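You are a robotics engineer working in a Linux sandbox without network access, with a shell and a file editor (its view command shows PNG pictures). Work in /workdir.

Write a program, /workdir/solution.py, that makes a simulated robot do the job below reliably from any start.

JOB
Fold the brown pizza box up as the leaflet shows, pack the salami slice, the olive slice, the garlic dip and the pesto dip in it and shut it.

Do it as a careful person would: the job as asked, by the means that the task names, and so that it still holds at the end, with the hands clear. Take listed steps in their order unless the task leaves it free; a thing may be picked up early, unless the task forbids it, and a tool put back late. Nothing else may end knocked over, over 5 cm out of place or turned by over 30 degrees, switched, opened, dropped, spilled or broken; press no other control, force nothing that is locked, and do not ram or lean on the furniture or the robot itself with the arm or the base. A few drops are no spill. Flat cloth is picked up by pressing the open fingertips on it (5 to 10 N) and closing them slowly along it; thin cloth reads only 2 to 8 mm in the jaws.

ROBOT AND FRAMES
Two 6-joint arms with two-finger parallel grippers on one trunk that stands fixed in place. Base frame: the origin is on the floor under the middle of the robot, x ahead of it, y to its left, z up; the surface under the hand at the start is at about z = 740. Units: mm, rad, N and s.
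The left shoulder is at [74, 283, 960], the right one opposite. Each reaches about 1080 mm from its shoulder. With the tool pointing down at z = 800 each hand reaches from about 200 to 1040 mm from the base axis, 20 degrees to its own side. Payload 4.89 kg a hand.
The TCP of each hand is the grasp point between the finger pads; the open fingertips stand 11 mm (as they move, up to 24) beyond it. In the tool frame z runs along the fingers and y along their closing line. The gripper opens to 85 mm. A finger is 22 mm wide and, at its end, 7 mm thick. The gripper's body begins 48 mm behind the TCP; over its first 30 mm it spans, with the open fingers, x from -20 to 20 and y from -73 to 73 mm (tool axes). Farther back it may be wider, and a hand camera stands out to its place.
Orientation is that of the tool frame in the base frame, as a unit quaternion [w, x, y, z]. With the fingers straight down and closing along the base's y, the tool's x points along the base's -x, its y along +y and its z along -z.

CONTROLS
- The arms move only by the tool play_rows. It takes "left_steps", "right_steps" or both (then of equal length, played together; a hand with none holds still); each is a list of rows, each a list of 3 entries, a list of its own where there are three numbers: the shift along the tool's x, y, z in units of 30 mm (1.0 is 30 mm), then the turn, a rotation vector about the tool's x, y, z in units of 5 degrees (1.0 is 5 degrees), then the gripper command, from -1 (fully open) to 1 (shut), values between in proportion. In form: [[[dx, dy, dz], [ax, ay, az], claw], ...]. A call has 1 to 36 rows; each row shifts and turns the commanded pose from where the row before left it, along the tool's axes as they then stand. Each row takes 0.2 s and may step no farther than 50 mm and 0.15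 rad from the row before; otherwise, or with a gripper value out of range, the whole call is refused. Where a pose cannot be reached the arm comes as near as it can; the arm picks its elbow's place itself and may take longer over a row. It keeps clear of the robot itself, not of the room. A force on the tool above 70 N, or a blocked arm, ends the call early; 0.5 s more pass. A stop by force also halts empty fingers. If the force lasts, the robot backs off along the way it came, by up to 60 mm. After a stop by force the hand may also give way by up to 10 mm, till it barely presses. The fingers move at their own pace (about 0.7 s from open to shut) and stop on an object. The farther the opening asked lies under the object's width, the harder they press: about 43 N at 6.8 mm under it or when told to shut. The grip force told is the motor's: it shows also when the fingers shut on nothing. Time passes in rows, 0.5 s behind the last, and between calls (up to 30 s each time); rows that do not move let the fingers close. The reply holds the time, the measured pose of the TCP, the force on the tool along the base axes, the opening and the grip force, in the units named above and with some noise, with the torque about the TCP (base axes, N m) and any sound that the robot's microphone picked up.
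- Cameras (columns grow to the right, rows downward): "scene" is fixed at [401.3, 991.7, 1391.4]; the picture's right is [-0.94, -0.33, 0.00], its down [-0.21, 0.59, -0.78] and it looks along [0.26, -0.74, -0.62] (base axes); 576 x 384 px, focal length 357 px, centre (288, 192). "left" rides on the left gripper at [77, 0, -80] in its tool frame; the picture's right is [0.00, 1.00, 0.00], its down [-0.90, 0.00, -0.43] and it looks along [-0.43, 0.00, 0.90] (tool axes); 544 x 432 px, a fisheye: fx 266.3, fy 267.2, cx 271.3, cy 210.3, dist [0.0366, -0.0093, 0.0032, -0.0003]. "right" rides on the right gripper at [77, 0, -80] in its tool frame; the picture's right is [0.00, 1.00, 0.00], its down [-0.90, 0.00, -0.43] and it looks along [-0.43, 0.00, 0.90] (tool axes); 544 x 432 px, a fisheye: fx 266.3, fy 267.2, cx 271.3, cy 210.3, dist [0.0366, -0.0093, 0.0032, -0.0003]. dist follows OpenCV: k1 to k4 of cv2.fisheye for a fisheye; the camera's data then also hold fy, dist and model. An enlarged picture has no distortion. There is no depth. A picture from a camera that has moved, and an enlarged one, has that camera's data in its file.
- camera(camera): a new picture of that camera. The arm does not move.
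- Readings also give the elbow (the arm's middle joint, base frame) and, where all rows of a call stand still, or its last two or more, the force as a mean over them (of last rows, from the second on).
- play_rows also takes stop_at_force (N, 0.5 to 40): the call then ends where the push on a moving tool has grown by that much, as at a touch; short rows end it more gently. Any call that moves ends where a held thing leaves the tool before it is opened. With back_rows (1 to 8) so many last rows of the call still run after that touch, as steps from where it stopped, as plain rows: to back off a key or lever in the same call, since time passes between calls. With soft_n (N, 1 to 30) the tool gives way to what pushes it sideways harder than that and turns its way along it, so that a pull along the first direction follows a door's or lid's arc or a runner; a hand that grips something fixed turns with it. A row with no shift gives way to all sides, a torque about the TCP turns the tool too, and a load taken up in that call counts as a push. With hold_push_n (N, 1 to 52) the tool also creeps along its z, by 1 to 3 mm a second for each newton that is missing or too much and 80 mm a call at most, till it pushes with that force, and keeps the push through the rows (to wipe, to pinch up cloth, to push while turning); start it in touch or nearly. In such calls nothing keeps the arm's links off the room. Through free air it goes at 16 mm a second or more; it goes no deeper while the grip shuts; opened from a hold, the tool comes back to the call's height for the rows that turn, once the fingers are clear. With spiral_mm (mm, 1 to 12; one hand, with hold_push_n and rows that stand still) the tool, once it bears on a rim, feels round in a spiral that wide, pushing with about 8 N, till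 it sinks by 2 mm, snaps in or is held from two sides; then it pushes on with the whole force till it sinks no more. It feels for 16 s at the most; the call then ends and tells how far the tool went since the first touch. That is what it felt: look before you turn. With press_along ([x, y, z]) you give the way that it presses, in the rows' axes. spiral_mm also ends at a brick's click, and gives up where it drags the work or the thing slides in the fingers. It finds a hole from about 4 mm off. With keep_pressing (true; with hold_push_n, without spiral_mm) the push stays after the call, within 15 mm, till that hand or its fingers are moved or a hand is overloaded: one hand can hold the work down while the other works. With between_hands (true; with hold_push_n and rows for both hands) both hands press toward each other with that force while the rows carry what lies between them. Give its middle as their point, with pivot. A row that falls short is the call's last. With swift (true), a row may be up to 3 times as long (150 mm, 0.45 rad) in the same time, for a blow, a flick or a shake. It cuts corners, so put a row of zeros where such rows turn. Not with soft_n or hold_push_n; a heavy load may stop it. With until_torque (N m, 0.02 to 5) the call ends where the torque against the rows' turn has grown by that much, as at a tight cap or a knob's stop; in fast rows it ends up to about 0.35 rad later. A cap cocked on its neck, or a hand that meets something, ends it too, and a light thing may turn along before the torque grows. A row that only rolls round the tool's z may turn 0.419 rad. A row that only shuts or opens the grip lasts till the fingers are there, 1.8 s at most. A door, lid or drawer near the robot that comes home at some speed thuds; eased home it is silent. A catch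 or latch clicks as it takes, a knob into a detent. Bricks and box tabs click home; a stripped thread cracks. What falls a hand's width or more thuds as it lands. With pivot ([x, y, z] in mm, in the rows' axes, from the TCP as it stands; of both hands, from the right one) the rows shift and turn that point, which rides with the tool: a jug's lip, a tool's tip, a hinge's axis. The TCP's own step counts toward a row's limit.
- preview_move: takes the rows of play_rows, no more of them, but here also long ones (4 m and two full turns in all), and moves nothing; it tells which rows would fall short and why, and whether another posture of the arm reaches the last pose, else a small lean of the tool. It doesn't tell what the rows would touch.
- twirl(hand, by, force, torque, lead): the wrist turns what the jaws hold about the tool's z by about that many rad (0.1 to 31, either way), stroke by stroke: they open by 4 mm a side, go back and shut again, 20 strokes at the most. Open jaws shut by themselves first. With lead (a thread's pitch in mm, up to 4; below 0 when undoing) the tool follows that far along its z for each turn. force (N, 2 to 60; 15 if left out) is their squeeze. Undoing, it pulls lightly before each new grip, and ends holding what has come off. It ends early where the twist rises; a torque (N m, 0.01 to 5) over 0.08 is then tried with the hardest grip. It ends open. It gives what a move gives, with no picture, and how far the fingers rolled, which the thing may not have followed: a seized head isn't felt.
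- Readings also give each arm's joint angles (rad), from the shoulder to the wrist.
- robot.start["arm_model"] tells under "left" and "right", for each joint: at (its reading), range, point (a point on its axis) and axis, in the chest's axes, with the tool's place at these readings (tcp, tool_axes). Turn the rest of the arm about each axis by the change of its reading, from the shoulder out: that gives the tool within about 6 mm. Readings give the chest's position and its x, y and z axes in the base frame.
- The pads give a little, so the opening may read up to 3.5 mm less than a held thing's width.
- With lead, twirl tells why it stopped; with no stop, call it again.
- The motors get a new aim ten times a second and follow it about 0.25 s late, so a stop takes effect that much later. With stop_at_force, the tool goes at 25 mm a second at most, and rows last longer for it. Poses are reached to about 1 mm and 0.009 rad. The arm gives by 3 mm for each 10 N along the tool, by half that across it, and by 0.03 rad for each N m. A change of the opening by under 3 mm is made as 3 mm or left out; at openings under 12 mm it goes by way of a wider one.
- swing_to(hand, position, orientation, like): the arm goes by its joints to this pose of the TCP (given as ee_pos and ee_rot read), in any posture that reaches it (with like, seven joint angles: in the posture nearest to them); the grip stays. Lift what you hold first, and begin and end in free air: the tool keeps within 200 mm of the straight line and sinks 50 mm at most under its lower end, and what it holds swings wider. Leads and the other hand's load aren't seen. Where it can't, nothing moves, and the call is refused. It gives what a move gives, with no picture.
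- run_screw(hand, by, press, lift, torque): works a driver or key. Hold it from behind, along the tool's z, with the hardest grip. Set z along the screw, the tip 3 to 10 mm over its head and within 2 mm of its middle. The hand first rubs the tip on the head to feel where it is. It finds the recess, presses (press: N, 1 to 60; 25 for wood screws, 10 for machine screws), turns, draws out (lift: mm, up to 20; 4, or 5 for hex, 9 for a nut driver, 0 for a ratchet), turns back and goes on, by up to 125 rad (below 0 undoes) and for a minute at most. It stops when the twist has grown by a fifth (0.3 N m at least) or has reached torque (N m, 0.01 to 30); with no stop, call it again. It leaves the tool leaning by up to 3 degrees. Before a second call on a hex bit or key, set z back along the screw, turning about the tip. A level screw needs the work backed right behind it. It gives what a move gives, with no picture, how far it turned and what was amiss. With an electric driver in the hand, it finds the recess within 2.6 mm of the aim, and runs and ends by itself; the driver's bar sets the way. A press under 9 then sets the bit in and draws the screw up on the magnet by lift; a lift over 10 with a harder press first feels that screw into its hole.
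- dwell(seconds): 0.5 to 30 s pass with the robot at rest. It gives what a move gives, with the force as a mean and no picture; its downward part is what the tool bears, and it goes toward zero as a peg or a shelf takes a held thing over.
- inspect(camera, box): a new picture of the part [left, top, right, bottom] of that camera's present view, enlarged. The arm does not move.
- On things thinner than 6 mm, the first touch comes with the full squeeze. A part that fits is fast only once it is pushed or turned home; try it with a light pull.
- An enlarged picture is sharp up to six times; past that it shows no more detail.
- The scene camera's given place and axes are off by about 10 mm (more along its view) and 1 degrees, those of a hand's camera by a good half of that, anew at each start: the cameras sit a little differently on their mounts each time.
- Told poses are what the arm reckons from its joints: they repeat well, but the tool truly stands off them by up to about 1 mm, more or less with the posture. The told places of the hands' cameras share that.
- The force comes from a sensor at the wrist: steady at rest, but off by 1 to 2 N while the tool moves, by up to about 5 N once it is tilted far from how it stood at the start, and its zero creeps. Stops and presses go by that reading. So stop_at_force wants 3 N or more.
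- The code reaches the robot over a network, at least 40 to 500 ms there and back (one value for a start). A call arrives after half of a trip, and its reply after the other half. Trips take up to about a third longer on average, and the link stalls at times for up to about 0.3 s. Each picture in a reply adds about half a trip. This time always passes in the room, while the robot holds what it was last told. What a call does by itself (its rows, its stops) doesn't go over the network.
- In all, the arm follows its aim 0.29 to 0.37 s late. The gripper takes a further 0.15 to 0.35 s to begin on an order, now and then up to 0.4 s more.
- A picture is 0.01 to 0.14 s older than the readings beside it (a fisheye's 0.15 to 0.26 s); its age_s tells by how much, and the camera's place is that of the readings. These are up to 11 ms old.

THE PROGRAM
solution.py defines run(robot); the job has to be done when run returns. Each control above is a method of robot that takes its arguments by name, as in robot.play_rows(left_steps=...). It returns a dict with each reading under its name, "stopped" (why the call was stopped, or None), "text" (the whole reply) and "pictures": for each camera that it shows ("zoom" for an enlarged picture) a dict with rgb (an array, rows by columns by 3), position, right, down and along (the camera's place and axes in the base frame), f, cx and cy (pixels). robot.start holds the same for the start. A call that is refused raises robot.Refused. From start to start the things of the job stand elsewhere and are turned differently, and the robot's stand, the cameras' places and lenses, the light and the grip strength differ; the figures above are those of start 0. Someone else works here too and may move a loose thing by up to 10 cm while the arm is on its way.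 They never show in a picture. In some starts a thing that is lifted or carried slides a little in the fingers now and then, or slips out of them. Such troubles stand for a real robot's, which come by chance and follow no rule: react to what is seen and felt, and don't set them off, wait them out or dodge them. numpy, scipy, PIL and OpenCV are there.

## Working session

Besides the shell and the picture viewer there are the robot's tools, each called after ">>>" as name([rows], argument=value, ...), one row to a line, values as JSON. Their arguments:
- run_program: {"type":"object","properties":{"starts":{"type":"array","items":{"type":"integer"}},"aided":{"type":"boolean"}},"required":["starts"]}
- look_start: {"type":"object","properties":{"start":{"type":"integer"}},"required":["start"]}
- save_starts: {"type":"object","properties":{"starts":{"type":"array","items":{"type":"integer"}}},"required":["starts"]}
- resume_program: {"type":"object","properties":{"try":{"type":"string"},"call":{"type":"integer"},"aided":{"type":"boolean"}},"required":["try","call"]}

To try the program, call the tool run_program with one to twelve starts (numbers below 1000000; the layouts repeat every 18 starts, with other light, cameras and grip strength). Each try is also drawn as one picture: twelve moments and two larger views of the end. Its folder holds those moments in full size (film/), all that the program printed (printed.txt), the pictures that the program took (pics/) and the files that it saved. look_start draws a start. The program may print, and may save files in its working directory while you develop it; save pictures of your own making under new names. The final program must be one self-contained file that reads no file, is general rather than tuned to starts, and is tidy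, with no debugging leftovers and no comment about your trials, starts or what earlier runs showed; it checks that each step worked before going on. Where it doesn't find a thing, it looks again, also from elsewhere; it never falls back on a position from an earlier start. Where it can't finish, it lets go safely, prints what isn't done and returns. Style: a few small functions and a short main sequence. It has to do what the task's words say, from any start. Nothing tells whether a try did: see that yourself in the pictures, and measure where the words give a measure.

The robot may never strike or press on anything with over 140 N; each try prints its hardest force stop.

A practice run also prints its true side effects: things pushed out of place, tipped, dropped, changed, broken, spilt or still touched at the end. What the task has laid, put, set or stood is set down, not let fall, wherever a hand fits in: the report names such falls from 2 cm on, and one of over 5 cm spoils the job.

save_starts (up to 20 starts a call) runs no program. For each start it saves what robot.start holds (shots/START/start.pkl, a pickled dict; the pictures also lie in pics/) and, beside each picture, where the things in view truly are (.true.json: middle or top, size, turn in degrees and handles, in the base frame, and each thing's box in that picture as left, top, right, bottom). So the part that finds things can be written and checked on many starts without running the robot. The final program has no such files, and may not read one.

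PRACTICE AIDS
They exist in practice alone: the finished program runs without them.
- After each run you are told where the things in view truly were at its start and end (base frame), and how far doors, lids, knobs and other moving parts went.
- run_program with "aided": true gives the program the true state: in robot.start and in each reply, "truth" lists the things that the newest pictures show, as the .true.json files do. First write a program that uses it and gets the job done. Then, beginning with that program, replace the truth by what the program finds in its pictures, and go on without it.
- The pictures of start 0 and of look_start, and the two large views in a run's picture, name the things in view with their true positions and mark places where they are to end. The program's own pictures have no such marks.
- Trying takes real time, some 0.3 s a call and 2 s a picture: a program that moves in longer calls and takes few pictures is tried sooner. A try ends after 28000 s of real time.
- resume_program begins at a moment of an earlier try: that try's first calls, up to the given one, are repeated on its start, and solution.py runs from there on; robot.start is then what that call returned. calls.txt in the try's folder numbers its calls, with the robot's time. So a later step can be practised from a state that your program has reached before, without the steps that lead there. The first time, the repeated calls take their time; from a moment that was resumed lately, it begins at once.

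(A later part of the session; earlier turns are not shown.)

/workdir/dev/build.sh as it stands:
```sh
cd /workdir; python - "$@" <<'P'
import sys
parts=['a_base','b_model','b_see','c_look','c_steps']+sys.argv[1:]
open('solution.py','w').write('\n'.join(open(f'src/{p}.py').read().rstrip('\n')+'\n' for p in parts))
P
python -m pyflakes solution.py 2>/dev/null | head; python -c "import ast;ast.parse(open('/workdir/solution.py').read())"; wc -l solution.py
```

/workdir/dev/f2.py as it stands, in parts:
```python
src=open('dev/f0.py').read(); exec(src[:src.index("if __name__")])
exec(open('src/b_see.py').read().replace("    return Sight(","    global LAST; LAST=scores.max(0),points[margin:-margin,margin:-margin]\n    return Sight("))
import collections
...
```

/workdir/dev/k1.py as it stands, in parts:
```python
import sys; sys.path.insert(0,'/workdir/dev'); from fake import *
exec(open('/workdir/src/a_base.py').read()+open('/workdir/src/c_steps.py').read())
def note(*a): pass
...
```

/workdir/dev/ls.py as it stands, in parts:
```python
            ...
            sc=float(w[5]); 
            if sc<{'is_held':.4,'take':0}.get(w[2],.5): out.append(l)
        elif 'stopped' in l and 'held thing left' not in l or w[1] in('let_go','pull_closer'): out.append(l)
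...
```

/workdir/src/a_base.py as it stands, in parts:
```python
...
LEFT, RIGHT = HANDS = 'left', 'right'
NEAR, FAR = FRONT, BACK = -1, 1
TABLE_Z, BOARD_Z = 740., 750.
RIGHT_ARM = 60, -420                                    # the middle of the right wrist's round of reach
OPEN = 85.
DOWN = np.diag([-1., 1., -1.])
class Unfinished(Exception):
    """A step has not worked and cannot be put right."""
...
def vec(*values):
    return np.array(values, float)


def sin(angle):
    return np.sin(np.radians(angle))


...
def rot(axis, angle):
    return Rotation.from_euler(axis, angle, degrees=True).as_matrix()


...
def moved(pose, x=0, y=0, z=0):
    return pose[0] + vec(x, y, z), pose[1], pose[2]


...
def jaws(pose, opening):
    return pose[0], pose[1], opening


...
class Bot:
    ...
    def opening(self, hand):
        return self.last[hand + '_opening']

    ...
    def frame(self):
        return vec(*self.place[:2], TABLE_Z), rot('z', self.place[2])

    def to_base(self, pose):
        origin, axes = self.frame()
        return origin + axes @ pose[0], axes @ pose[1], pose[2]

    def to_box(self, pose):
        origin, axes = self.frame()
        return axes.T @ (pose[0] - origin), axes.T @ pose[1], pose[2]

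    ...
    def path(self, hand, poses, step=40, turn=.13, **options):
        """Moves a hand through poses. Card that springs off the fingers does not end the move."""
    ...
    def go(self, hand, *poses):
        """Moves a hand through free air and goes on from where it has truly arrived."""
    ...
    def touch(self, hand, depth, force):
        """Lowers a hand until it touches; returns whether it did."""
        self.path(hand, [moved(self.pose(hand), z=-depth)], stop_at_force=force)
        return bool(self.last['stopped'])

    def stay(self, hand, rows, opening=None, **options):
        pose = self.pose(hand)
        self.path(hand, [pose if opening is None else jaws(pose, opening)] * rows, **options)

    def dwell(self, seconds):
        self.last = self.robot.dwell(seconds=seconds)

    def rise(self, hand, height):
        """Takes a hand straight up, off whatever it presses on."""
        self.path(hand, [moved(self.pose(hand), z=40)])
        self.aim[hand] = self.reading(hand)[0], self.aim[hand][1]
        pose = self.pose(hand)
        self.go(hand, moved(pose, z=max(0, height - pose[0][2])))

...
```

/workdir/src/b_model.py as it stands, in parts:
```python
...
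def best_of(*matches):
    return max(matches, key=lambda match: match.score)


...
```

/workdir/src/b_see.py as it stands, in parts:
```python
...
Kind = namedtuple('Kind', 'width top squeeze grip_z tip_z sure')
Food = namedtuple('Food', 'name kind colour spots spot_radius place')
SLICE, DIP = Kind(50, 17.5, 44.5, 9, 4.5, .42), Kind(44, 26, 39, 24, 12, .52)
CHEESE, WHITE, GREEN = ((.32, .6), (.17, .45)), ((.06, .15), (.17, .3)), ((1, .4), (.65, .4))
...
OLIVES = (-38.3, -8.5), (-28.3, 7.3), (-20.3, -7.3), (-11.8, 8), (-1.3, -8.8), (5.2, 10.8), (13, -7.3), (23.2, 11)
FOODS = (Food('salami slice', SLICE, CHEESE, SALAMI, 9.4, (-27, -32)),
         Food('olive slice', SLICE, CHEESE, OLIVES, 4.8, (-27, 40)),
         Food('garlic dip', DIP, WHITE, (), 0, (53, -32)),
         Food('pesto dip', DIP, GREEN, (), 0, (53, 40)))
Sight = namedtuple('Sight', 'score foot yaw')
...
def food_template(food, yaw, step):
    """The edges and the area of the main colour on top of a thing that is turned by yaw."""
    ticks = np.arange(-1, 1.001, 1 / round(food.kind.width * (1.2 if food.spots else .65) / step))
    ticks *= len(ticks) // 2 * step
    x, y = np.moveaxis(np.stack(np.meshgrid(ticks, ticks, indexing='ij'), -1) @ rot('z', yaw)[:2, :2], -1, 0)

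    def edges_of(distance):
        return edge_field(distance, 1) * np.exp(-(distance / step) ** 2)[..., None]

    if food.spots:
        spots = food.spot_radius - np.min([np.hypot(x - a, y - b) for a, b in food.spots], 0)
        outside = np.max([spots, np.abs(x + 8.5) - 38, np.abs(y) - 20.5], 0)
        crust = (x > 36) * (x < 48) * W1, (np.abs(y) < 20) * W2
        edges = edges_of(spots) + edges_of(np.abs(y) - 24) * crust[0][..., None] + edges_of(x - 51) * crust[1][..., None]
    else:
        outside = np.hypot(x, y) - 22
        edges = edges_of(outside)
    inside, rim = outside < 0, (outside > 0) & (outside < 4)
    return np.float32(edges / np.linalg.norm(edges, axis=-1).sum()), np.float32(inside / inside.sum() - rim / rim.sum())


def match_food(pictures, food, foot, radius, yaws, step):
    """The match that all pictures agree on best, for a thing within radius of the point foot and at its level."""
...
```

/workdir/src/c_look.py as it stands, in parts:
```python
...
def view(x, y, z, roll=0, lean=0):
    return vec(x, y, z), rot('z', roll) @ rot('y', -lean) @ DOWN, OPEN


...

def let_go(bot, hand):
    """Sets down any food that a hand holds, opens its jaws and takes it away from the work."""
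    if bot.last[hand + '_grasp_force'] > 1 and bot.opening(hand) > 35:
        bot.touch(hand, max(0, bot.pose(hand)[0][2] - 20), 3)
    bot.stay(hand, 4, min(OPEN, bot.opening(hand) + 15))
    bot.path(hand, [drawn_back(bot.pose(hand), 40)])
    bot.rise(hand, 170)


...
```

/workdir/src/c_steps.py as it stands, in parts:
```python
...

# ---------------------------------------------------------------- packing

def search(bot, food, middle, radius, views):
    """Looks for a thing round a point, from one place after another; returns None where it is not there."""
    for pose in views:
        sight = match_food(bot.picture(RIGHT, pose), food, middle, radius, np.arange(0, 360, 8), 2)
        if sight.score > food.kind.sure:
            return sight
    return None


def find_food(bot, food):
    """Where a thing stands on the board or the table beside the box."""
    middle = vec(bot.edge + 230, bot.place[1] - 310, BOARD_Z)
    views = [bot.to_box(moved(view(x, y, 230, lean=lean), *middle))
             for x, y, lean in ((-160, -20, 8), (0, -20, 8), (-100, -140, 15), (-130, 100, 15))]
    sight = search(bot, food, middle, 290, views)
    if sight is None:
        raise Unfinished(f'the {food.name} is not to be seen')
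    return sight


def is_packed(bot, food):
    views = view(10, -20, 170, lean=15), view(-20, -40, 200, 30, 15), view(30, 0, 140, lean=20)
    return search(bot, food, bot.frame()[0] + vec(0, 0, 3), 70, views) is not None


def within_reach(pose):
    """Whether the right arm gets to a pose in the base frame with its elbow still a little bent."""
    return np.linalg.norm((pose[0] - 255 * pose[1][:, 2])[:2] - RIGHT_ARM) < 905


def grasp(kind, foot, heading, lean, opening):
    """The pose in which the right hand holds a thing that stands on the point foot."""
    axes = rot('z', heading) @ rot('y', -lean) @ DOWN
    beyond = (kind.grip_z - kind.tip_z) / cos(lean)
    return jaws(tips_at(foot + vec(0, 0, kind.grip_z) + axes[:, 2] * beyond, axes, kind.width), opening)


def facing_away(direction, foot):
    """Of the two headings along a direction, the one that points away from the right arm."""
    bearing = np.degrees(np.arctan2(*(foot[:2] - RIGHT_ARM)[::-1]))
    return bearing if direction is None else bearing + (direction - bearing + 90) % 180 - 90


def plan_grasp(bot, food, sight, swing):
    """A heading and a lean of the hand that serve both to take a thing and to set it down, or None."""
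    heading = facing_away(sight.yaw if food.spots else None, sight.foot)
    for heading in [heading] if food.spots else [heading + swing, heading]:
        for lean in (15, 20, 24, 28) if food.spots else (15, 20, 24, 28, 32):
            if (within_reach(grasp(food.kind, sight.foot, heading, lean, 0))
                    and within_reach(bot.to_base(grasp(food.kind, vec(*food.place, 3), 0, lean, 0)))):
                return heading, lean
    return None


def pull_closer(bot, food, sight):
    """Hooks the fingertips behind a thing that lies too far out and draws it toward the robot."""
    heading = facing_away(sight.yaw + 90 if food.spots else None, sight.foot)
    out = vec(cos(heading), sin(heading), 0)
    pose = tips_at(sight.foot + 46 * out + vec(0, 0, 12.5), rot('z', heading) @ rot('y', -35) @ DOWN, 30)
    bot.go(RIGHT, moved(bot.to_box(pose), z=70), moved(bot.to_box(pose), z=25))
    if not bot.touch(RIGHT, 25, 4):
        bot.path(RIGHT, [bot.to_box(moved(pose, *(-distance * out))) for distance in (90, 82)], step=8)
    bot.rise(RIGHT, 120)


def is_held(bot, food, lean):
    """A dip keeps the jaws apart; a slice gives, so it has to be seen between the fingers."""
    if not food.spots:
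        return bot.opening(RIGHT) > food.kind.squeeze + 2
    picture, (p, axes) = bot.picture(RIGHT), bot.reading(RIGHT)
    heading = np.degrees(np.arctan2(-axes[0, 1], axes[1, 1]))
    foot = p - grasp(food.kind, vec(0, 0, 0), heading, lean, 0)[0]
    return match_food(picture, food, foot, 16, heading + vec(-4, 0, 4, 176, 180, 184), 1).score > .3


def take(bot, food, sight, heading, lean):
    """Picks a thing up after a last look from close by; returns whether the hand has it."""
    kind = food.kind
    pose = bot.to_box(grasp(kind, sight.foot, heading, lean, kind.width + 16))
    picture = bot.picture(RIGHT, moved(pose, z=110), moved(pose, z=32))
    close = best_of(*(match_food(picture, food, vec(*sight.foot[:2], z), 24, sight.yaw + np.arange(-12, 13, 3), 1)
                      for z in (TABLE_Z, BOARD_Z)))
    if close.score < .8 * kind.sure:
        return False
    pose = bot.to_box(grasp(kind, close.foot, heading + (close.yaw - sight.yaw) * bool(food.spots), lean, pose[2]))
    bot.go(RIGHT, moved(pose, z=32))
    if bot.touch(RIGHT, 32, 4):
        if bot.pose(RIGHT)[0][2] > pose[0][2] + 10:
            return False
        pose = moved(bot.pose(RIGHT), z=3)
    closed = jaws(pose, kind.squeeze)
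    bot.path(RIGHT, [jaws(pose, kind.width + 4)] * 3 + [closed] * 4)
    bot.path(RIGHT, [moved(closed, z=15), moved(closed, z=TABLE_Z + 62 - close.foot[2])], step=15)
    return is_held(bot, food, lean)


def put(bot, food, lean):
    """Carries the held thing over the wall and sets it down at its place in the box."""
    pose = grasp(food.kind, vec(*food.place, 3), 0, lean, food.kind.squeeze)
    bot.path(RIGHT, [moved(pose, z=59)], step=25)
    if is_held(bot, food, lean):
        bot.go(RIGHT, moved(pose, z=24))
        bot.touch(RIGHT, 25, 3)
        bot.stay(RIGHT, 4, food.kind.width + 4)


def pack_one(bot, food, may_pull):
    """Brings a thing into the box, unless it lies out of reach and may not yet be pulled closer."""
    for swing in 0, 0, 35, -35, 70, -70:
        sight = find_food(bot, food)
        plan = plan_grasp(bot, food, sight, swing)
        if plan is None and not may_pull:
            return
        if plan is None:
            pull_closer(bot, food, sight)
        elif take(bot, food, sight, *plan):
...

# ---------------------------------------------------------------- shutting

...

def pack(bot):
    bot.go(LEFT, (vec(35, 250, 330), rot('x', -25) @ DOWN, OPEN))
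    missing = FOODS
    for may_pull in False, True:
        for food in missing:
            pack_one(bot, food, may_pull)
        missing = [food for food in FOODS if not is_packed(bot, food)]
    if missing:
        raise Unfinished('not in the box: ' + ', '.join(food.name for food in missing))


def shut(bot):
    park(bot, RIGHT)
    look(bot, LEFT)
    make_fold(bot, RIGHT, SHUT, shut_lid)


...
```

```bash
cd /workdir; python - <<'E'
s=open('src/b_see.py').read()
s=s.replace("""        crust = (x > 36) * (x < 48) * W1, (np.abs(y) < 20) * W2
        edges = edges_of(spots) + edges_of(np.abs(y) - 24) * crust[0][..., None] + edges_of(x - 51) * crust[1][..., None]
""","""        crust = np.abs(x - 42) < 6                      # its sides tell one end of a slice from the other
        edges = edges_of(spots) + 2 * edges_of(np.abs(y) - 24) * crust[..., None]
""")
s=s.replace("Kind(50, 17.5, 44.5, 9, 4.5, .42)","Kind(50, 17.5, 43, 9, 4.5, .42)").replace("(-27, -32)","(-24.5, -32)").replace("(-27, 40)","(-24.5, 40)").replace("(53, -32)","(52.5, -32)").replace("(53, 40)","(52.5, 40)")
open('src/b_see.py','w').write(s)
c=open('src/c_steps.py').read()
def between(a,b,new):
    global c
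    i=c.index(a); j=c.index(b,i) if b else len(c)
    c=c[:i]+new+c[j:]
between("def search(bot, food","def within_reach",'''def find_food(bot, food):
    """Looks for a thing beside the box and in it, from one place after another."""
    middle = vec(bot.edge + 220, bot.place[1] - 250, BOARD_Z)
    first, *others = (bot.to_box(moved(view(x, y, 230, lean=lean), *middle))
                      for x, y, lean in ((-150, -80, 8), (10, -80, 8), (-90, -200, 15), (-120, 40, 15)))
    for pose in first, OVER_BOX, *others:
        sight = match_food([bot.picture(RIGHT, pose)], food, middle, 330, np.arange(0, 360, 8), 2)
        if sight.score > food.kind.sure:
            return sight
    raise Unfinished(f'the {food.name} is not to be seen')


def look_closely(bot, food, sight, heading, lean):
    """Makes sure of a thing's place, level and turn from two heights over it."""
    pose = bot.to_box(grasp(food.kind, sight.foot, heading, lean, food.kind.width + 10))
    pictures = [bot.picture(RIGHT, moved(pose, z=z)) for z in (110, 35)]
    in_box = np.abs(bot.to_box((sight.foot, DOWN, 0))[0]).max() < 90
    yaws = sight.yaw + np.r_[-12:13:3, 168:193:3]
    return best_of(*(match_food(pictures, food, vec(*sight.foot[:2], z), 28, yaws, 1)
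                     for z in ([FLOOR_Z] if in_box else [TABLE_Z, BOARD_Z])))


def goal_of(bot, food):
    return Sight(1, bot.to_base((vec(*food.place, FLOOR_Z - TABLE_Z), DOWN, 0))[0], bot.place[2])


def lies_well(bot, food, sight):
    """Whether a thing lies at its place, where the wings and the flap come down clear of it."""
    x, y, _ = np.abs((sight.foot - goal_of(bot, food).foot) @ bot.frame()[1])
    askew = abs(sin(sight.yaw - bot.place[2])) if food.spots else 0
    return sight.score > .8 * food.kind.sure and x + 25 * askew < 5 and y < 9


''')
between("def plan_grasp(","def pull_closer",'''def plan_grasp(bot, food, sight, swing):
    """A heading and a lean of the hand that serve both to take a thing and to set it down, or None."""
    ahead, goal = facing_away(sight.yaw if food.spots else None, sight.foot), goal_of(bot, food)
    for heading in [ahead] if food.spots else [ahead + swing, ahead]:
        for lean in (15, 20, 24, 28) if food.spots else (15, 20, 24, 28, 32):
            if (within_reach(grasp(food.kind, sight.foot, heading, lean, 0))
                    and within_reach(grasp(food.kind, goal.foot, goal.yaw, lean, 0))):
                return heading, lean
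    return None


''')
between("def is_held(","# ---------------------------------------------------------------- shutting",'''def take(bot, food, sight, heading, lean):
    """Picks a thing up gently and lifts it higher than the walls; returns whether the hand has it."""
    kind = food.kind
    heading = facing_away(sight.yaw, sight.foot, heading) if food.spots else heading
    pose = bot.to_box(grasp(kind, sight.foot, heading, lean, kind.width + 10))
    bot.go(RIGHT, moved(pose, z=32))
    if bot.touch(RIGHT, 32, 3.5):
        if bot.pose(RIGHT)[0][2] > pose[0][2] + 6:
            return False
        pose = moved(bot.pose(RIGHT), z=3)
    closed = jaws(pose, kind.squeeze)
    bot.path(RIGHT, [jaws(pose, kind.width + 4)] * 3 + [closed] * 4)
    bot.path(RIGHT, [moved(closed, z=15), moved(closed, z=TABLE_Z + 62 - sight.foot[2])], step=15)
    return has_load(bot, RIGHT)


def put(bot, food, lean):
    """Carries the held thing over the wall and sets it down at its place in the box."""
    _, foot, yaw = goal_of(bot, food)
    pose = bot.to_box(grasp(food.kind, foot, yaw, lean, food.kind.squeeze))
    bot.path(RIGHT, [moved(pose, z=59)], step=25)
    if has_load(bot, RIGHT):
        bot.go(RIGHT, moved(pose, z=28))
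        bot.touch(RIGHT, 29, 3)
        bot.stay(RIGHT, 4, food.kind.width + 4)
        bot.rise(RIGHT, 110)


def pack_one(bot, food, may_pull):
    """Moves a thing until it is seen at its place, unless it is out of reach and may not yet be pulled closer."""
    sight, misses = None, 0
    for _ in range(9):
        sight = sight or find_food(bot, food)
        plan = plan_grasp(bot, food, sight, 25 * misses * (-1) ** misses)
        if plan is None:
            if not may_pull:
                return
            sight = pull_closer(bot, food, sight)
            continue
        sight = look_closely(bot, food, sight, *plan)
        if lies_well(bot, food, sight):
            return bot.rise(RIGHT, 130)
        if sight.score > .8 * food.kind.sure and take(bot, food, sight, *plan):
            put(bot, food, plan[1])
            sight = goal_of(bot, food)
        else:
            let_go(bot, RIGHT)
            sight, misses = None, misses + 1
    raise Unfinished(f'the {food.name} cannot be brought to its place')


''')
between("def facing_away(","def plan_grasp",'''def bearing_of(foot):
    return np.degrees(np.arctan2(*(foot[:2] - RIGHT_ARM)[::-1]))


def along(line, heading):
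    """Of the two directions along a line, the one that is nearer a heading."""
    return heading + (line - heading + 90) % 180 - 90


''')
c=c.replace("""    ahead, goal = facing_away(sight.yaw if food.spots else None, sight.foot), goal_of(bot, food)
    for heading in [ahead] if food.spots else [ahead + swing, ahead]:
""","""    ahead, goal = bearing_of(sight.foot), goal_of(bot, food)
    for heading in [along(sight.yaw, ahead)] if food.spots else [ahead + swing, ahead]:
""").replace("heading = facing_away(sight.yaw + 90 if food.spots else None, sight.foot)","heading = along(sight.yaw + 90, bearing_of(sight.foot)) if food.spots else bearing_of(sight.foot)").replace("facing_away(sight.yaw, sight.foot, heading)","along(sight.yaw, heading)")
c=c.replace("""            sight = pull_closer(bot, food, sight)
            continue
""","""            pull_closer(bot, food, sight)
            sight = None
            continue
""")
between("def pack(bot):","def shut(bot):",'''def pack(bot):
    bot.go(LEFT, (vec(35, 250, 330), rot('x', -25) @ DOWN, OPEN))
    for food in FOODS:
        pack_one(bot, food, may_pull=False)
    picture = bot.picture(RIGHT, OVER_BOX)
    for food in FOODS:
        _, foot, yaw = goal_of(bot, food)
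        if not lies_well(bot, food, match_food([picture], food, foot, 20, yaw + np.r_[-9:10:3, 171:190:3], 1)):
            pack_one(bot, food, may_pull=True)


''')
c=c.replace("""# ---------------------------------------------------------------- packing

""","""# ---------------------------------------------------------------- packing

OVER_BOX = view(10, -20, 170, lean=15)


""")
open('src/c_steps.py','w').write(c)
a=open('src/a_base.py').read()
a=a.replace("TABLE_Z, BOARD_Z = 740., 750.\n","TABLE_Z, FLOOR_Z, BOARD_Z = 740., 743., 750.            # the table, the floor of the box and the serving board\n")
open('src/a_base.py','w').write(a)
l=open('src/c_look.py').read()
l=l.replace('''def let_go(bot, hand):''','''def has_load(bot, hand):
    """Whether the jaws squeeze something as wide as food, by the last reading or a fresh one."""
    if bot.last[hand + '_grasp_force'] < .9:
        bot.dwell(.5)
    return bot.last[hand + '_grasp_force'] >= .9 and 35 < bot.opening(hand) < 49


def let_go(bot, hand):''').replace("    if bot.last[hand + '_grasp_force'] > 1 and bot.opening(hand) > 35:\n","    if has_load(bot, hand):\n")
open('src/c_look.py','w').write(l)
E
sed -i "s/'is_held':.4,'take':0/'look_closely':0/" dev/ls.py; bash dev/build.sh z_log; grep -n "^17[01] " runs/053_start19/calls.txt runs/053_start22/calls.txt | cut -c1-200; sed -n '168,172p' runs/053_start19/calls.txt | cut -c1-120
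```

```text
1154 solution.py
runs/053_start19/calls.txt:170:170 567.8 s play_rows
runs/053_start19/calls.txt:171:171 569.4 s play_rows
runs/053_start22/calls.txt:170:170 546.0 s play_rows
runs/053_start22/calls.txt:171:171 546.1 s camera
168 565.4 s play_rows
169 566.4 s play_rows
170 567.8 s play_rows
171 569.4 s play_rows
172 573.6 s play_rows
```

>>> run_program(starts=[19,22,33,30,24,26], aided=true)

```text
start 19: the program ran to its end; ended at 768 s after 282 calls; force stops 0; side effects: pz salami broken; pz olive broken; pz salami was dropped, not set down; salami slice was let fall 7 cm into its place; picture: runs/054_start19/film.png
truly, at the start (base frame, mm): brown pizza box middle [809.0, 128.0, 741.0], turned 2.0 degrees; salami slice middle [739.0, -165.0, 760.0], turned -96.0 degrees; brown pizza box inside top [809.0, 129.0, 743.0], turned 2.0 degrees; olive slice middle [821.0, -174.0, 760.0], turned -96.0 degrees; garlic dip middle [907.0, -148.0, 763.0], turned -96.0 degrees; pesto dip middle [939.0, -222.0, 763.0], turned -96.0 degrees; brown pizza box left back ear middle [689.0, 245.0, 741.0], turned to 0.0 degrees (shut 90.0, open 0.0); brown pizza box left side middle [693.0, 124.0, 741.0], turned to 0.0 degrees (shut 90.0, open 0.0); brown pizza box back wall middle [805.0, 249.0, 741.0], turned to -0.0 degrees (shut 90.0, open 0.0); brown pizza box left lid wing middle [695.0, 366.0, 741.0], turned to 0.0 degrees (shut 90.0, open 0.0); brown pizza box lid middle [802.0, 366.0, 741.0], turned to 0.0 degrees (shut 90.0, open 0.0); brown pizza box left front ear middle [697.0, 1.0, 741.0], turned to -0.0 degrees (shut 90.0, open 0.0); brown pizza box right back ear middle [922.0, 252.0, 741.0], turned to 0.0 degrees (shut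 90.0, open 0.0); brown pizza box front wall middle [813.0, 6.0, 741.0], turned to -0.0 degrees (shut 90.0, open 0.0); brown pizza box right side middle [926.0, 131.0, 741.0], turned to 0.0 degrees (shut 90.0, open 0.0); brown pizza box wall top middle [814.0, -23.0, 741.0], turned to -0.0 degrees (shut 90.0, open 0.0)
truly, at the end (base frame, mm): brown pizza box middle [762.0, 134.0, 741.0], turned 21.0 degrees; salami slice middle [755.0, 97.0, 753.0], turned -159.0 degrees; brown pizza box inside top [761.0, 136.0, 743.0], turned 21.0 degrees; olive slice middle [727.0, 163.0, 753.0], turned -159.0 degrees; garlic dip middle [825.0, 123.0, 756.0], turned -93.0 degrees; pesto dip middle [798.0, 191.0, 756.0], turned -88.0 degrees; brown pizza box wall top middle [794.0, 46.0, 792.0], turned to 87.4 degrees (shut 90.0, open 0.0); brown pizza box lid flap middle [792.0, 54.0, 771.0], turned to 87.3 degrees (shut 90.0, open 0.0); brown pizza box front wall middle [796.0, 43.0, 767.0], turned to 89.4 degrees (shut 90.0, open 0.0); brown pizza box inner wall middle [793.0, 50.0, 767.0], turned to 91.7 degrees (shut 90.0, open 0.0); brown pizza box lid middle [759.0, 141.0, 792.0], turned to 92.3 degrees (shut 90.0, open 0.0); brown pizza box right lid wing middle [840.0, 167.0, 772.0], turned to 95.1 degrees (shut 90.0, open 0.0); brown pizza box right side middle [847.0, 166.0, 767.0], turned to 90.7 degrees (shut 90.0, open 0.0); brown pizza box left lid wing middle [680.0, 107.0, 772.0], turned to 93.1 degrees (shut 90.0, open 0.0); brown pizza box left side middle [676.0, 102.0, 767.0], turned to 90.3 degrees (shut 90.0, open 0.0); serving board middle [839.0, -176.0, 745.0], turned -96.0 degrees
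truly, parts that move: brown pizza box left back ear turns from 90 (shut) to 0 (open) degrees: 0 at the start, -7.5 to 143.6 on the way, 89.5 at the end; brown pizza box left side turns from 90 (shut) to 0 (open) degrees: 0 at the start, 0 to 138.2 on the way, 90.3 at the end; brown pizza box back wall turns from 90 (shut) to 0 (open) degrees: -0 at the start, -0 to 90.5 on the way, 87.5 at the end; brown pizza box left lid wing turns from 90 (shut) to 0 (open) degrees: 0 at the start, -0.1 to 156.3 on the way, 93.1 at the end; brown pizza box lid turns from 90 (shut) to 0 (open) degrees: 0 at the start, -0.5 to 92.3 on the way, 92.3 at the end; brown pizza box left front ear turns from 90 (shut) to 0 (open) degrees: -0 at the start, -7.5 to 146 on the way, 89.6 at the end; brown pizza box right back ear turns from 90 (shut) to 0 (open) degrees: 0 at the start, -6.4 to 145.3 on the way, 89.5 at the end; brown pizza box front wall turns from 90 (shut) to 0 (open) degrees: -0 at the start, -0.1 to 90.6 on the way, 89.4 at the end

start 22: the program ran to its end; ended at 732 s after 283 calls; force stops 0; side effects: none; picture: runs/054_start22/film.png
truly, at the start (base frame, mm): brown pizza box middle [730.0, 234.0, 741.0], turned -3.0 degrees; salami slice middle [834.0, -69.0, 760.0], turned 98.0 degrees; brown pizza box inside top [730.0, 236.0, 743.0], turned -3.0 degrees; olive slice middle [753.0, -81.0, 760.0], turned 98.0 degrees; garlic dip middle [676.0, -128.0, 763.0], turned 98.0 degrees; pesto dip middle [627.0, -64.0, 763.0], turned 98.0 degrees; brown pizza box left back ear middle [620.0, 361.0, 741.0], turned to 0.0 degrees (shut 90.0, open 0.0); brown pizza box back wall middle [737.0, 356.0, 741.0], turned to -0.0 degrees (shut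 90.0, open 0.0); brown pizza box left lid wing middle [636.0, 481.0, 741.0], turned to 0.0 degrees (shut 90.0, open 0.0); brown pizza box left side middle [614.0, 240.0, 741.0], turned to 0.0 degrees (shut 90.0, open 0.0); soap valve middle [648.0, -305.0, 752.0], turned -90.0 degrees; brown pizza box lid middle [743.0, 472.0, 741.0], turned to 0.0 degrees (shut 90.0, open 0.0); serving board middle [736.0, -84.0, 745.0], turned 98.0 degrees; bristle head middle [578.0, -375.0, 759.0], turned -90.0 degrees; pump spring middle [678.0, -375.0, 753.0], turned -90.0 degrees; brown pizza box right back ear middle [853.0, 349.0, 741.0], turned to 0.0 degrees (shut 90.0, open 0.0)
truly, at the end (base frame, mm): brown pizza box middle [666.0, 155.0, 741.0], turned 17.0 degrees; salami slice middle [651.0, 116.0, 753.0], turned 18.0 degrees; brown pizza box inside top [665.0, 157.0, 743.0], turned 17.0 degrees; olive slice middle [631.0, 188.0, 753.0], turned 17.0 degrees; garlic dip middle [727.0, 139.0, 756.0], turned 94.0 degrees; pesto dip middle [704.0, 210.0, 756.0], turned 83.0 degrees; brown pizza box wall top middle [694.0, 66.0, 792.0], turned to 87.2 degrees (shut 90.0, open 0.0); brown pizza box lid flap middle [691.0, 74.0, 771.0], turned to 87.3 degrees (shut 90.0, open 0.0); brown pizza box front wall middle [695.0, 63.0, 767.0], turned to 89.4 degrees (shut 90.0, open 0.0); brown pizza box inner wall middle [692.0, 70.0, 767.0], turned to 92.0 degrees (shut 90.0, open 0.0); brown pizza box lid middle [664.0, 162.0, 792.0], turned to 92.3 degrees (shut 90.0, open 0.0); serving board middle [736.0, -84.0, 745.0], turned 98.0 degrees; brown pizza box right lid wing middle [747.0, 184.0, 772.0], turned to 93.3 degrees (shut 90.0, open 0.0); brown pizza box right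 side middle [753.0, 182.0, 767.0], turned to 90.2 degrees (shut 90.0, open 0.0); brown pizza box left lid wing middle [583.0, 133.0, 772.0], turned to 93.6 degrees (shut 90.0, open 0.0); brown pizza box left side middle [579.0, 128.0, 767.0], turned to 90.6 degrees (shut 90.0, open 0.0)
truly, parts that move: brown pizza box left back ear turns from 90 (shut) to 0 (open) degrees: 0 at the start, -10.3 to 144.5 on the way, 89.5 at the end; brown pizza box back wall turns from 90 (shut) to 0 (open) degrees: -0 at the start, -0.2 to 90.5 on the way, 87.5 at the end; brown pizza box left lid wing turns from 90 (shut) to 0 (open) degrees: 0 at the start, -0.2 to 157.2 on the way, 93.6 at the end; brown pizza box left side turns from 90 (shut) to 0 (open) degrees: 0 at the start, 0 to 139.6 on the way, 90.6 at the end; brown pizza box lid turns from 90 (shut) to 0 (open) degrees: 0 at the start, -0.5 to 92.3 on the way, 92.3 at the end; brown pizza box right back ear turns from 90 (shut) to 0 (open) degrees: 0 at the start, -10.2 to 144 on the way, 89.5 at the end; brown pizza box right side turns from 90 (shut) to 0 (open) degrees: 0 at the start, 0 to 139.5 on the way, 90.2 at the end; brown pizza box right lid wing turns from 90 (shut) to 0 (open) degrees: 0 at the start, 0 to 156.6 on the way, 93.3 at the end

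start 33: the program ran to its end; ended at 831 s after 305 calls; force stops 0; side effects: none; picture: runs/054_start33/film.png
truly, at the start (base frame, mm): brown pizza box middle [813.0, 68.0, 741.0], turned 19.0 degrees; salami slice middle [1025.0, -189.0, 760.0], turned 114.0 degrees; brown pizza box inside top [812.0, 69.0, 743.0], turned 19.0 degrees; olive slice middle [950.0, -223.0, 760.0], turned 114.0 degrees; garlic dip middle [889.0, -289.0, 763.0], turned 114.0 degrees; pesto dip middle [823.0, -242.0, 763.0], turned 114.0 degrees; bristle head middle [678.0, -475.0, 759.0], turned -90.0 degrees; soap valve middle [748.0, -405.0, 752.0], turned -90.0 degrees; brown pizza box left lid wing middle [633.0, 261.0, 741.0], turned to 0.0 degrees (shut 90.0, open 0.0); brown pizza box lid middle [735.0, 293.0, 741.0], turned to 0.0 degrees (shut 90.0, open 0.0); brown pizza box left back ear middle [663.0, 144.0, 741.0], turned to 0.0 degrees (shut 90.0, open 0.0); brown pizza box back wall middle [773.0, 183.0, 741.0], turned to -0.0 degrees (shut 90.0, open 0.0); pump spring middle [778.0, -475.0, 753.0], turned -90.0 degrees; brown pizza box lid flap middle [698.0, 399.0, 741.0], turned to 0.0 degrees (shut 90.0, open 0.0); pump piston middle [848.0, -430.0, 754.0], turned -90.0 degrees; brown pizza box right lid wing middle [835.0, 331.0, 741.0], turned to 0.0 degrees (shut 90.0, open 0.0)
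truly, at the end (base frame, mm): brown pizza box middle [764.0, 135.0, 741.0], turned 21.0 degrees; salami slice middle [755.0, 97.0, 753.0], turned -159.0 degrees; brown pizza box inside top [764.0, 137.0, 743.0], turned 21.0 degrees; olive slice middle [727.0, 164.0, 753.0], turned -159.0 degrees; garlic dip middle [825.0, 125.0, 756.0], turned 152.0 degrees; pesto dip middle [799.0, 192.0, 756.0], turned 122.0 degrees; brown pizza box wall top middle [798.0, 48.0, 792.0], turned to 87.6 degrees (shut 90.0, open 0.0); brown pizza box lid flap middle [795.0, 55.0, 770.0], turned to 86.9 degrees (shut 90.0, open 0.0); brown pizza box front wall middle [799.0, 45.0, 767.0], turned to 89.4 degrees (shut 90.0, open 0.0); brown pizza box inner wall middle [796.0, 51.0, 767.0], turned to 91.5 degrees (shut 90.0, open 0.0); brown pizza box lid middle [762.0, 142.0, 791.0], turned to 92.7 degrees (shut 90.0, open 0.0); brown pizza box right lid wing middle [843.0, 169.0, 771.0], turned to 92.7 degrees (shut 90.0, open 0.0); brown pizza box right side middle [850.0, 168.0, 767.0], turned to 89.9 degrees (shut 90.0, open 0.0); brown pizza box left lid wing middle [683.0, 108.0, 771.0], turned to 93.2 degrees (shut 90.0, open 0.0); brown pizza box left side middle [679.0, 102.0, 767.0], turned to 90.3 degrees (shut 90.0, open 0.0); leaflet middle [1078.0, 127.0, 885.0], turned -90.0 degrees
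truly, parts that move: brown pizza box left lid wing turns from 90 (shut) to 0 (open) degrees: 0 at the start, 0 to 156.5 on the way, 93.2 at the end; brown pizza box lid turns from 90 (shut) to 0 (open) degrees: 0 at the start, -0.6 to 92.7 on the way, 92.7 at the end; brown pizza box left back ear turns from 90 (shut) to 0 (open) degrees: 0 at the start, -7.5 to 143.2 on the way, 89.5 at the end; brown pizza box back wall turns from 90 (shut) to 0 (open) degrees: -0 at the start, -0 to 90.5 on the way, 87.5 at the end; brown pizza box lid flap turns from 90 (shut) to 0 (open) degrees: 0 at the start, -0.4 to 112.1 on the way, 86.9 at the end; brown pizza box right lid wing turns from 90 (shut) to 0 (open) degrees: 0 at the start, 0 to 155.7 on the way, 92.7 at the end; brown pizza box right back ear turns from 90 (shut) to 0 (open) degrees: 0 at the start, -5.8 to 143.5 on the way, 89.4 at the end; brown pizza box left side turns from 90 (shut) to 0 (open) degrees: 0 at the start, 0 to 138.2 on the way, 90.3 at the end

start 30: the program ran to its end; ended at 842 s after 295 calls; force stops 0; side effects: pz olive broken; picture: runs/054_start30/film.png
truly, at the start (base frame, mm): brown pizza box middle [814.0, 304.0, 741.0], turned 33.0 degrees; salami slice middle [791.0, -80.0, 760.0], turned -78.0 degrees; brown pizza box inside top [813.0, 306.0, 743.0], turned 33.0 degrees; olive slice middle [871.0, -64.0, 760.0], turned -78.0 degrees; garlic dip middle [946.0, -13.0, 763.0], turned -78.0 degrees; pesto dip middle [999.0, -74.0, 763.0], turned -78.0 degrees; brown pizza box left lid wing middle [593.0, 449.0, 741.0], turned to 0.0 degrees (shut 90.0, open 0.0); brown pizza box lid middle [685.0, 504.0, 741.0], turned to -0.0 degrees (shut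 90.0, open 0.0); brown pizza box left back ear middle [651.0, 343.0, 741.0], turned to 0.0 degrees (shut 90.0, open 0.0); brown pizza box back wall middle [748.0, 407.0, 741.0], turned to -0.0 degrees (shut 90.0, open 0.0); soap valve middle [748.0, -255.0, 752.0], turned -90.0 degrees; bristle head middle [678.0, -325.0, 759.0], turned -90.0 degrees; brown pizza box lid flap middle [624.0, 598.0, 741.0], turned to 0.0 degrees (shut 90.0, open 0.0); brown pizza box right lid wing middle [772.0, 565.0, 741.0], turned to 0.0 degrees (shut 90.0, open 0.0); brown pizza box right back ear middle [846.0, 469.0, 741.0], turned to 0.0 degrees (shut 90.0, open 0.0); brown pizza box left side middle [716.0, 241.0, 741.0], turned to 0.0 degrees (shut 90.0, open 0.0)
truly, at the end (base frame, mm): brown pizza box middle [765.0, 159.0, 741.0], turned 21.0 degrees; salami slice middle [756.0, 120.0, 753.0], turned -158.0 degrees; brown pizza box inside top [765.0, 160.0, 743.0], turned 21.0 degrees; olive slice middle [728.0, 189.0, 753.0], turned -158.0 degrees; garlic dip middle [827.0, 151.0, 756.0], turned -81.0 degrees; pesto dip middle [799.0, 217.0, 756.0], turned -78.0 degrees; brown pizza box wall top middle [799.0, 71.0, 792.0], turned to 87.5 degrees (shut 90.0, open 0.0); brown pizza box lid flap middle [796.0, 79.0, 770.0], turned to 87.0 degrees (shut 90.0, open 0.0); brown pizza box front wall middle [800.0, 68.0, 767.0], turned to 89.4 degrees (shut 90.0, open 0.0); brown pizza box inner wall middle [798.0, 75.0, 767.0], turned to 91.6 degrees (shut 90.0, open 0.0); brown pizza box left front ear middle [741.0, 49.0, 767.0], turned to 89.6 degrees (shut 90.0, open 0.0); brown pizza box lid middle [763.0, 165.0, 791.0], turned to 92.7 degrees (shut 90.0, open 0.0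); serving board middle [889.0, -60.0, 745.0], turned -78.0 degrees; brown pizza box right lid wing middle [843.0, 193.0, 772.0], turned to 96.0 degrees (shut 90.0, open 0.0); brown pizza box right side middle [851.0, 191.0, 767.0], turned to 90.6 degrees (shut 90.0, open 0.0); brown pizza box left lid wing middle [684.0, 132.0, 772.0], turned to 95.0 degrees (shut 90.0, open 0.0)
truly, parts that move: brown pizza box left lid wing turns from 90 (shut) to 0 (open) degrees: 0 at the start, 0 to 159.3 on the way, 95 at the end; brown pizza box lid turns from 90 (shut) to 0 (open) degrees: -0 at the start, -0.5 to 92.7 on the way, 92.7 at the end; brown pizza box left back ear turns from 90 (shut) to 0 (open) degrees: 0 at the start, -7.9 to 141.9 on the way, 89.4 at the end; brown pizza box back wall turns from 90 (shut) to 0 (open) degrees: -0 at the start, -0 to 90.5 on the way, 87.5 at the end; brown pizza box lid flap turns from 90 (shut) to 0 (open) degrees: 0 at the start, 0 to 111.4 on the way, 87 at the end; brown pizza box right lid wing turns from 90 (shut) to 0 (open) degrees: 0 at the start, 0 to 160.9 on the way, 96 at the end; brown pizza box right back ear turns from 90 (shut) to 0 (open) degrees: 0 at the start, -7.3 to 144.7 on the way, 89.5 at the end; brown pizza box left side turns from 90 (shut) to 0 (open) degrees: 0 at the start, 0 to 138.4 on the way, 89.5 at the end

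start 24: the program ran to its end; ended at 779 s after 282 calls; force stops 0; side effects: none; picture: runs/054_start24/film.png
truly, at the start (base frame, mm): brown pizza box middle [700.0, 134.0, 741.0], turned 22.0 degrees; salami slice middle [847.0, -232.0, 760.0], turned 76.0 degrees; brown pizza box inside top [700.0, 135.0, 743.0], turned 22.0 degrees; olive slice middle [767.0, -212.0, 760.0], turned 76.0 degrees; garlic dip middle [678.0, -225.0, 763.0], turned 76.0 degrees; pesto dip middle [656.0, -148.0, 763.0], turned 76.0 degrees; pump spring middle [678.0, -425.0, 753.0], turned -90.0 degrees; pump piston middle [748.0, -380.0, 754.0], turned -90.0 degrees; soap valve middle [648.0, -355.0, 752.0], turned -90.0 degrees; bristle head middle [578.0, -425.0, 759.0], turned -90.0 degrees; brown pizza box back wall middle [655.0, 246.0, 741.0], turned to -0.0 degrees (shut 90.0, open 0.0); brown pizza box left back ear middle [547.0, 202.0, 741.0], turned to 0.0 degrees (shut 90.0, open 0.0); brush stand middle [658.0, -540.0, 751.0], turned -90.0 degrees; brown pizza box left side middle [592.0, 90.0, 741.0], turned to 0.0 degrees (shut 90.0, open 0.0); serving board middle [750.0, -207.0, 745.0], turned 76.0 degrees; brown pizza box right back ear middle [763.0, 290.0, 741.0], turned to 0.0 degrees (shut 90.0, open 0.0)
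truly, at the end (base frame, mm): brown pizza box middle [661.0, 161.0, 741.0], turned 18.0 degrees; salami slice middle [651.0, 116.0, 753.0], turned 18.0 degrees; brown pizza box inside top [660.0, 163.0, 743.0], turned 18.0 degrees; olive slice middle [630.0, 186.0, 753.0], turned 17.0 degrees; garlic dip middle [723.0, 140.0, 756.0], turned 76.0 degrees; pesto dip middle [702.0, 209.0, 756.0], turned 70.0 degrees; brown pizza box wall top middle [689.0, 72.0, 792.0], turned to 87.3 degrees (shut 90.0, open 0.0); brown pizza box lid flap middle [686.0, 80.0, 771.0], turned to 87.2 degrees (shut 90.0, open 0.0); brown pizza box front wall middle [690.0, 69.0, 767.0], turned to 89.4 degrees (shut 90.0, open 0.0); brown pizza box inner wall middle [688.0, 76.0, 767.0], turned to 91.8 degrees (shut 90.0, open 0.0); brown pizza box lid middle [659.0, 168.0, 792.0], turned to 92.4 degrees (shut 90.0, open 0.0); brown pizza box right lid wing middle [741.0, 191.0, 772.0], turned to 94.2 degrees (shut 90.0, open 0.0); brown pizza box right side middle [748.0, 189.0, 767.0], turned to 90.6 degrees (shut 90.0, open 0.0); brown pizza box left lid wing middle [578.0, 139.0, 772.0], turned to 94.3 degrees (shut 90.0, open 0.0); brown pizza box left side middle [574.0, 134.0, 767.0], turned to 90.7 degrees (shut 90.0, open 0.0); brown pizza box back wall middle [631.0, 254.0, 767.0], turned to 87.5 degrees (shut 90.0, open 0.0)
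truly, parts that move: brown pizza box back wall turns from 90 (shut) to 0 (open) degrees: -0 at the start, -0 to 90.5 on the way, 87.5 at the end; brown pizza box left back ear turns from 90 (shut) to 0 (open) degrees: 0 at the start, -8.7 to 145 on the way, 89.5 at the end; brown pizza box left side turns from 90 (shut) to 0 (open) degrees: 0 at the start, 0 to 138.8 on the way, 90.7 at the end; brown pizza box right back ear turns from 90 (shut) to 0 (open) degrees: 0 at the start, -7 to 144.9 on the way, 89.5 at the end; brown pizza box lid turns from 90 (shut) to 0 (open) degrees: -0 at the start, -0.5 to 92.4 on the way, 92.4 at the end; brown pizza box right side turns from 90 (shut) to 0 (open) degrees: 0 at the start, 0 to 138 on the way, 90.6 at the end; brown pizza box left lid wing turns from 90 (shut) to 0 (open) degrees: 0 at the start, 0 to 158.3 on the way, 94.3 at the end; brown pizza box right lid wing turns from 90 (shut) to 0 (open) degrees: 0 at the start, 0 to 158 on the way, 94.2 at the end

start 26: the program ran to its end; ended at 802 s after 283 calls; force stops 0; side effects: none; picture: runs/054_start26/film.png
truly, at the start (base frame, mm): brown pizza box middle [774.0, 219.0, 741.0], turned 11.0 degrees; salami slice middle [838.0, -121.0, 760.0], turned -89.0 degrees; brown pizza box inside top [774.0, 221.0, 743.0], turned 11.0 degrees; olive slice middle [920.0, -119.0, 760.0], turned -89.0 degrees; garlic dip middle [1002.0, -83.0, 763.0], turned -89.0 degrees; pesto dip middle [1044.0, -152.0, 763.0], turned -89.0 degrees; bristle head middle [628.0, -375.0, 759.0], turned -90.0 degrees; soap valve middle [698.0, -305.0, 752.0], turned -90.0 degrees; pump spring middle [728.0, -375.0, 753.0], turned -90.0 degrees;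 pump piston middle [798.0, -330.0, 754.0], turned -90.0 degrees; brown pizza box left back ear middle [637.0, 316.0, 741.0], turned to 0.0 degrees (shut 90.0, open 0.0); brown pizza box left side middle [660.0, 197.0, 741.0], turned to 0.0 degrees (shut 90.0, open 0.0); brush stand middle [708.0, -490.0, 751.0], turned -90.0 degrees; brown pizza box left front ear middle [683.0, 77.0, 741.0], turned to -0.0 degrees (shut 90.0, open 0.0); brown pizza box left lid wing middle [624.0, 436.0, 741.0], turned to 0.0 degrees (shut 90.0, open 0.0); brown pizza box back wall middle [751.0, 339.0, 741.0], turned to -0.0 degrees (shut 90.0, open 0.0)
truly, at the end (base frame, mm): brown pizza box middle [716.0, 145.0, 741.0], turned 19.0 degrees; salami slice middle [705.0, 105.0, 753.0], turned -160.0 degrees; brown pizza box inside top [715.0, 147.0, 743.0], turned 19.0 degrees; olive slice middle [680.0, 177.0, 753.0], turned -160.0 degrees; garlic dip middle [776.0, 131.0, 756.0], turned -88.0 degrees; pesto dip middle [754.0, 203.0, 756.0], turned -84.0 degrees; brown pizza box wall top middle [747.0, 57.0, 792.0], turned to 86.4 degrees (shut 90.0, open 0.0); brown pizza box lid flap middle [744.0, 65.0, 771.0], turned to 87.3 degrees (shut 90.0, open 0.0); brown pizza box front wall middle [748.0, 54.0, 767.0], turned to 89.4 degrees (shut 90.0, open 0.0); brown pizza box inner wall middle [746.0, 61.0, 767.0], turned to 92.7 degrees (shut 90.0, open 0.0); brown pizza box lid middle [714.0, 152.0, 792.0], turned to 92.3 degrees (shut 90.0, open 0.0); brown pizza box right lid wing middle [796.0, 177.0, 772.0], turned to 93.7 degrees (shut 90.0, open 0.0); brown pizza box right side middle [802.0, 176.0, 767.0], turned to 89.4 degrees (shut 90.0, open 0.0); brown pizza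 box left lid wing middle [634.0, 120.0, 772.0], turned to 93.9 degrees (shut 90.0, open 0.0); brown pizza box left side middle [630.0, 115.0, 767.0], turned to 90.2 degrees (shut 90.0, open 0.0); serving board middle [938.0, -119.0, 745.0], turned -89.0 degrees
truly, parts that move: brown pizza box left back ear turns from 90 (shut) to 0 (open) degrees: 0 at the start, -9.6 to 144.2 on the way, 89.5 at the end; brown pizza box left side turns from 90 (shut) to 0 (open) degrees: 0 at the start, 0 to 139.2 on the way, 90.2 at the end; brown pizza box left front ear turns from 90 (shut) to 0 (open) degrees: -0 at the start, -9.6 to 147.2 on the way, 89.6 at the end; brown pizza box left lid wing turns from 90 (shut) to 0 (open) degrees: 0 at the start, 0 to 157.4 on the way, 93.9 at the end; brown pizza box back wall turns from 90 (shut) to 0 (open) degrees: -0 at the start, -0 to 90.5 on the way, 87.5 at the end; brown pizza box right back ear turns from 90 (shut) to 0 (open) degrees: 0 at the start, -5.4 to 142.2 on the way, 89.4 at the end; brown pizza box right side turns from 90 (shut) to 0 (open) degrees: 0 at the start, 0 to 137.2 on the way, 89.4 at the end; brown pizza box lid turns from 90 (shut) to 0 (open) degrees: 0 at the start, -0.6 to 92.3 on the way, 92.3 at the end
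```

```bash
cd /workdir; ls; ls runs | tail -20; wc -l src/*.py; cat dev/build.sh
```

```text
dev
old
pics
runs
shots
solution.py
src
start0
048_start2
048_start28
048_start35
048_start4
048_start5
048_start6
048_start7
048_start9
049_start4
050_start18
051_start18
052_start18
053_start19
053_start22
054_start19
054_start22
054_start24
054_start26
054_start30
054_start33
  185 src/a_base.py
  213 src/b_model.py
   59 src/b_see.py
   83 src/b_truth.py
  146 src/c_look.py
  485 src/c_steps.py
   13 src/exp.py
   61 src/z_log.py
 1245 total
cd /workdir; python - "$@" <<'P'
import sys
parts=['a_base','b_model','b_see','c_look','c_steps']+sys.argv[1:]
open('solution.py','w').write('\n'.join(open(f'src/{p}.py').read().rstrip('\n')+'\n' for p in parts))
P
python -m pyflakes solution.py 2>/dev/null | head; python -c "import ast;ast.parse(open('/workdir/solution.py').read())"; wc -l solution.py
```

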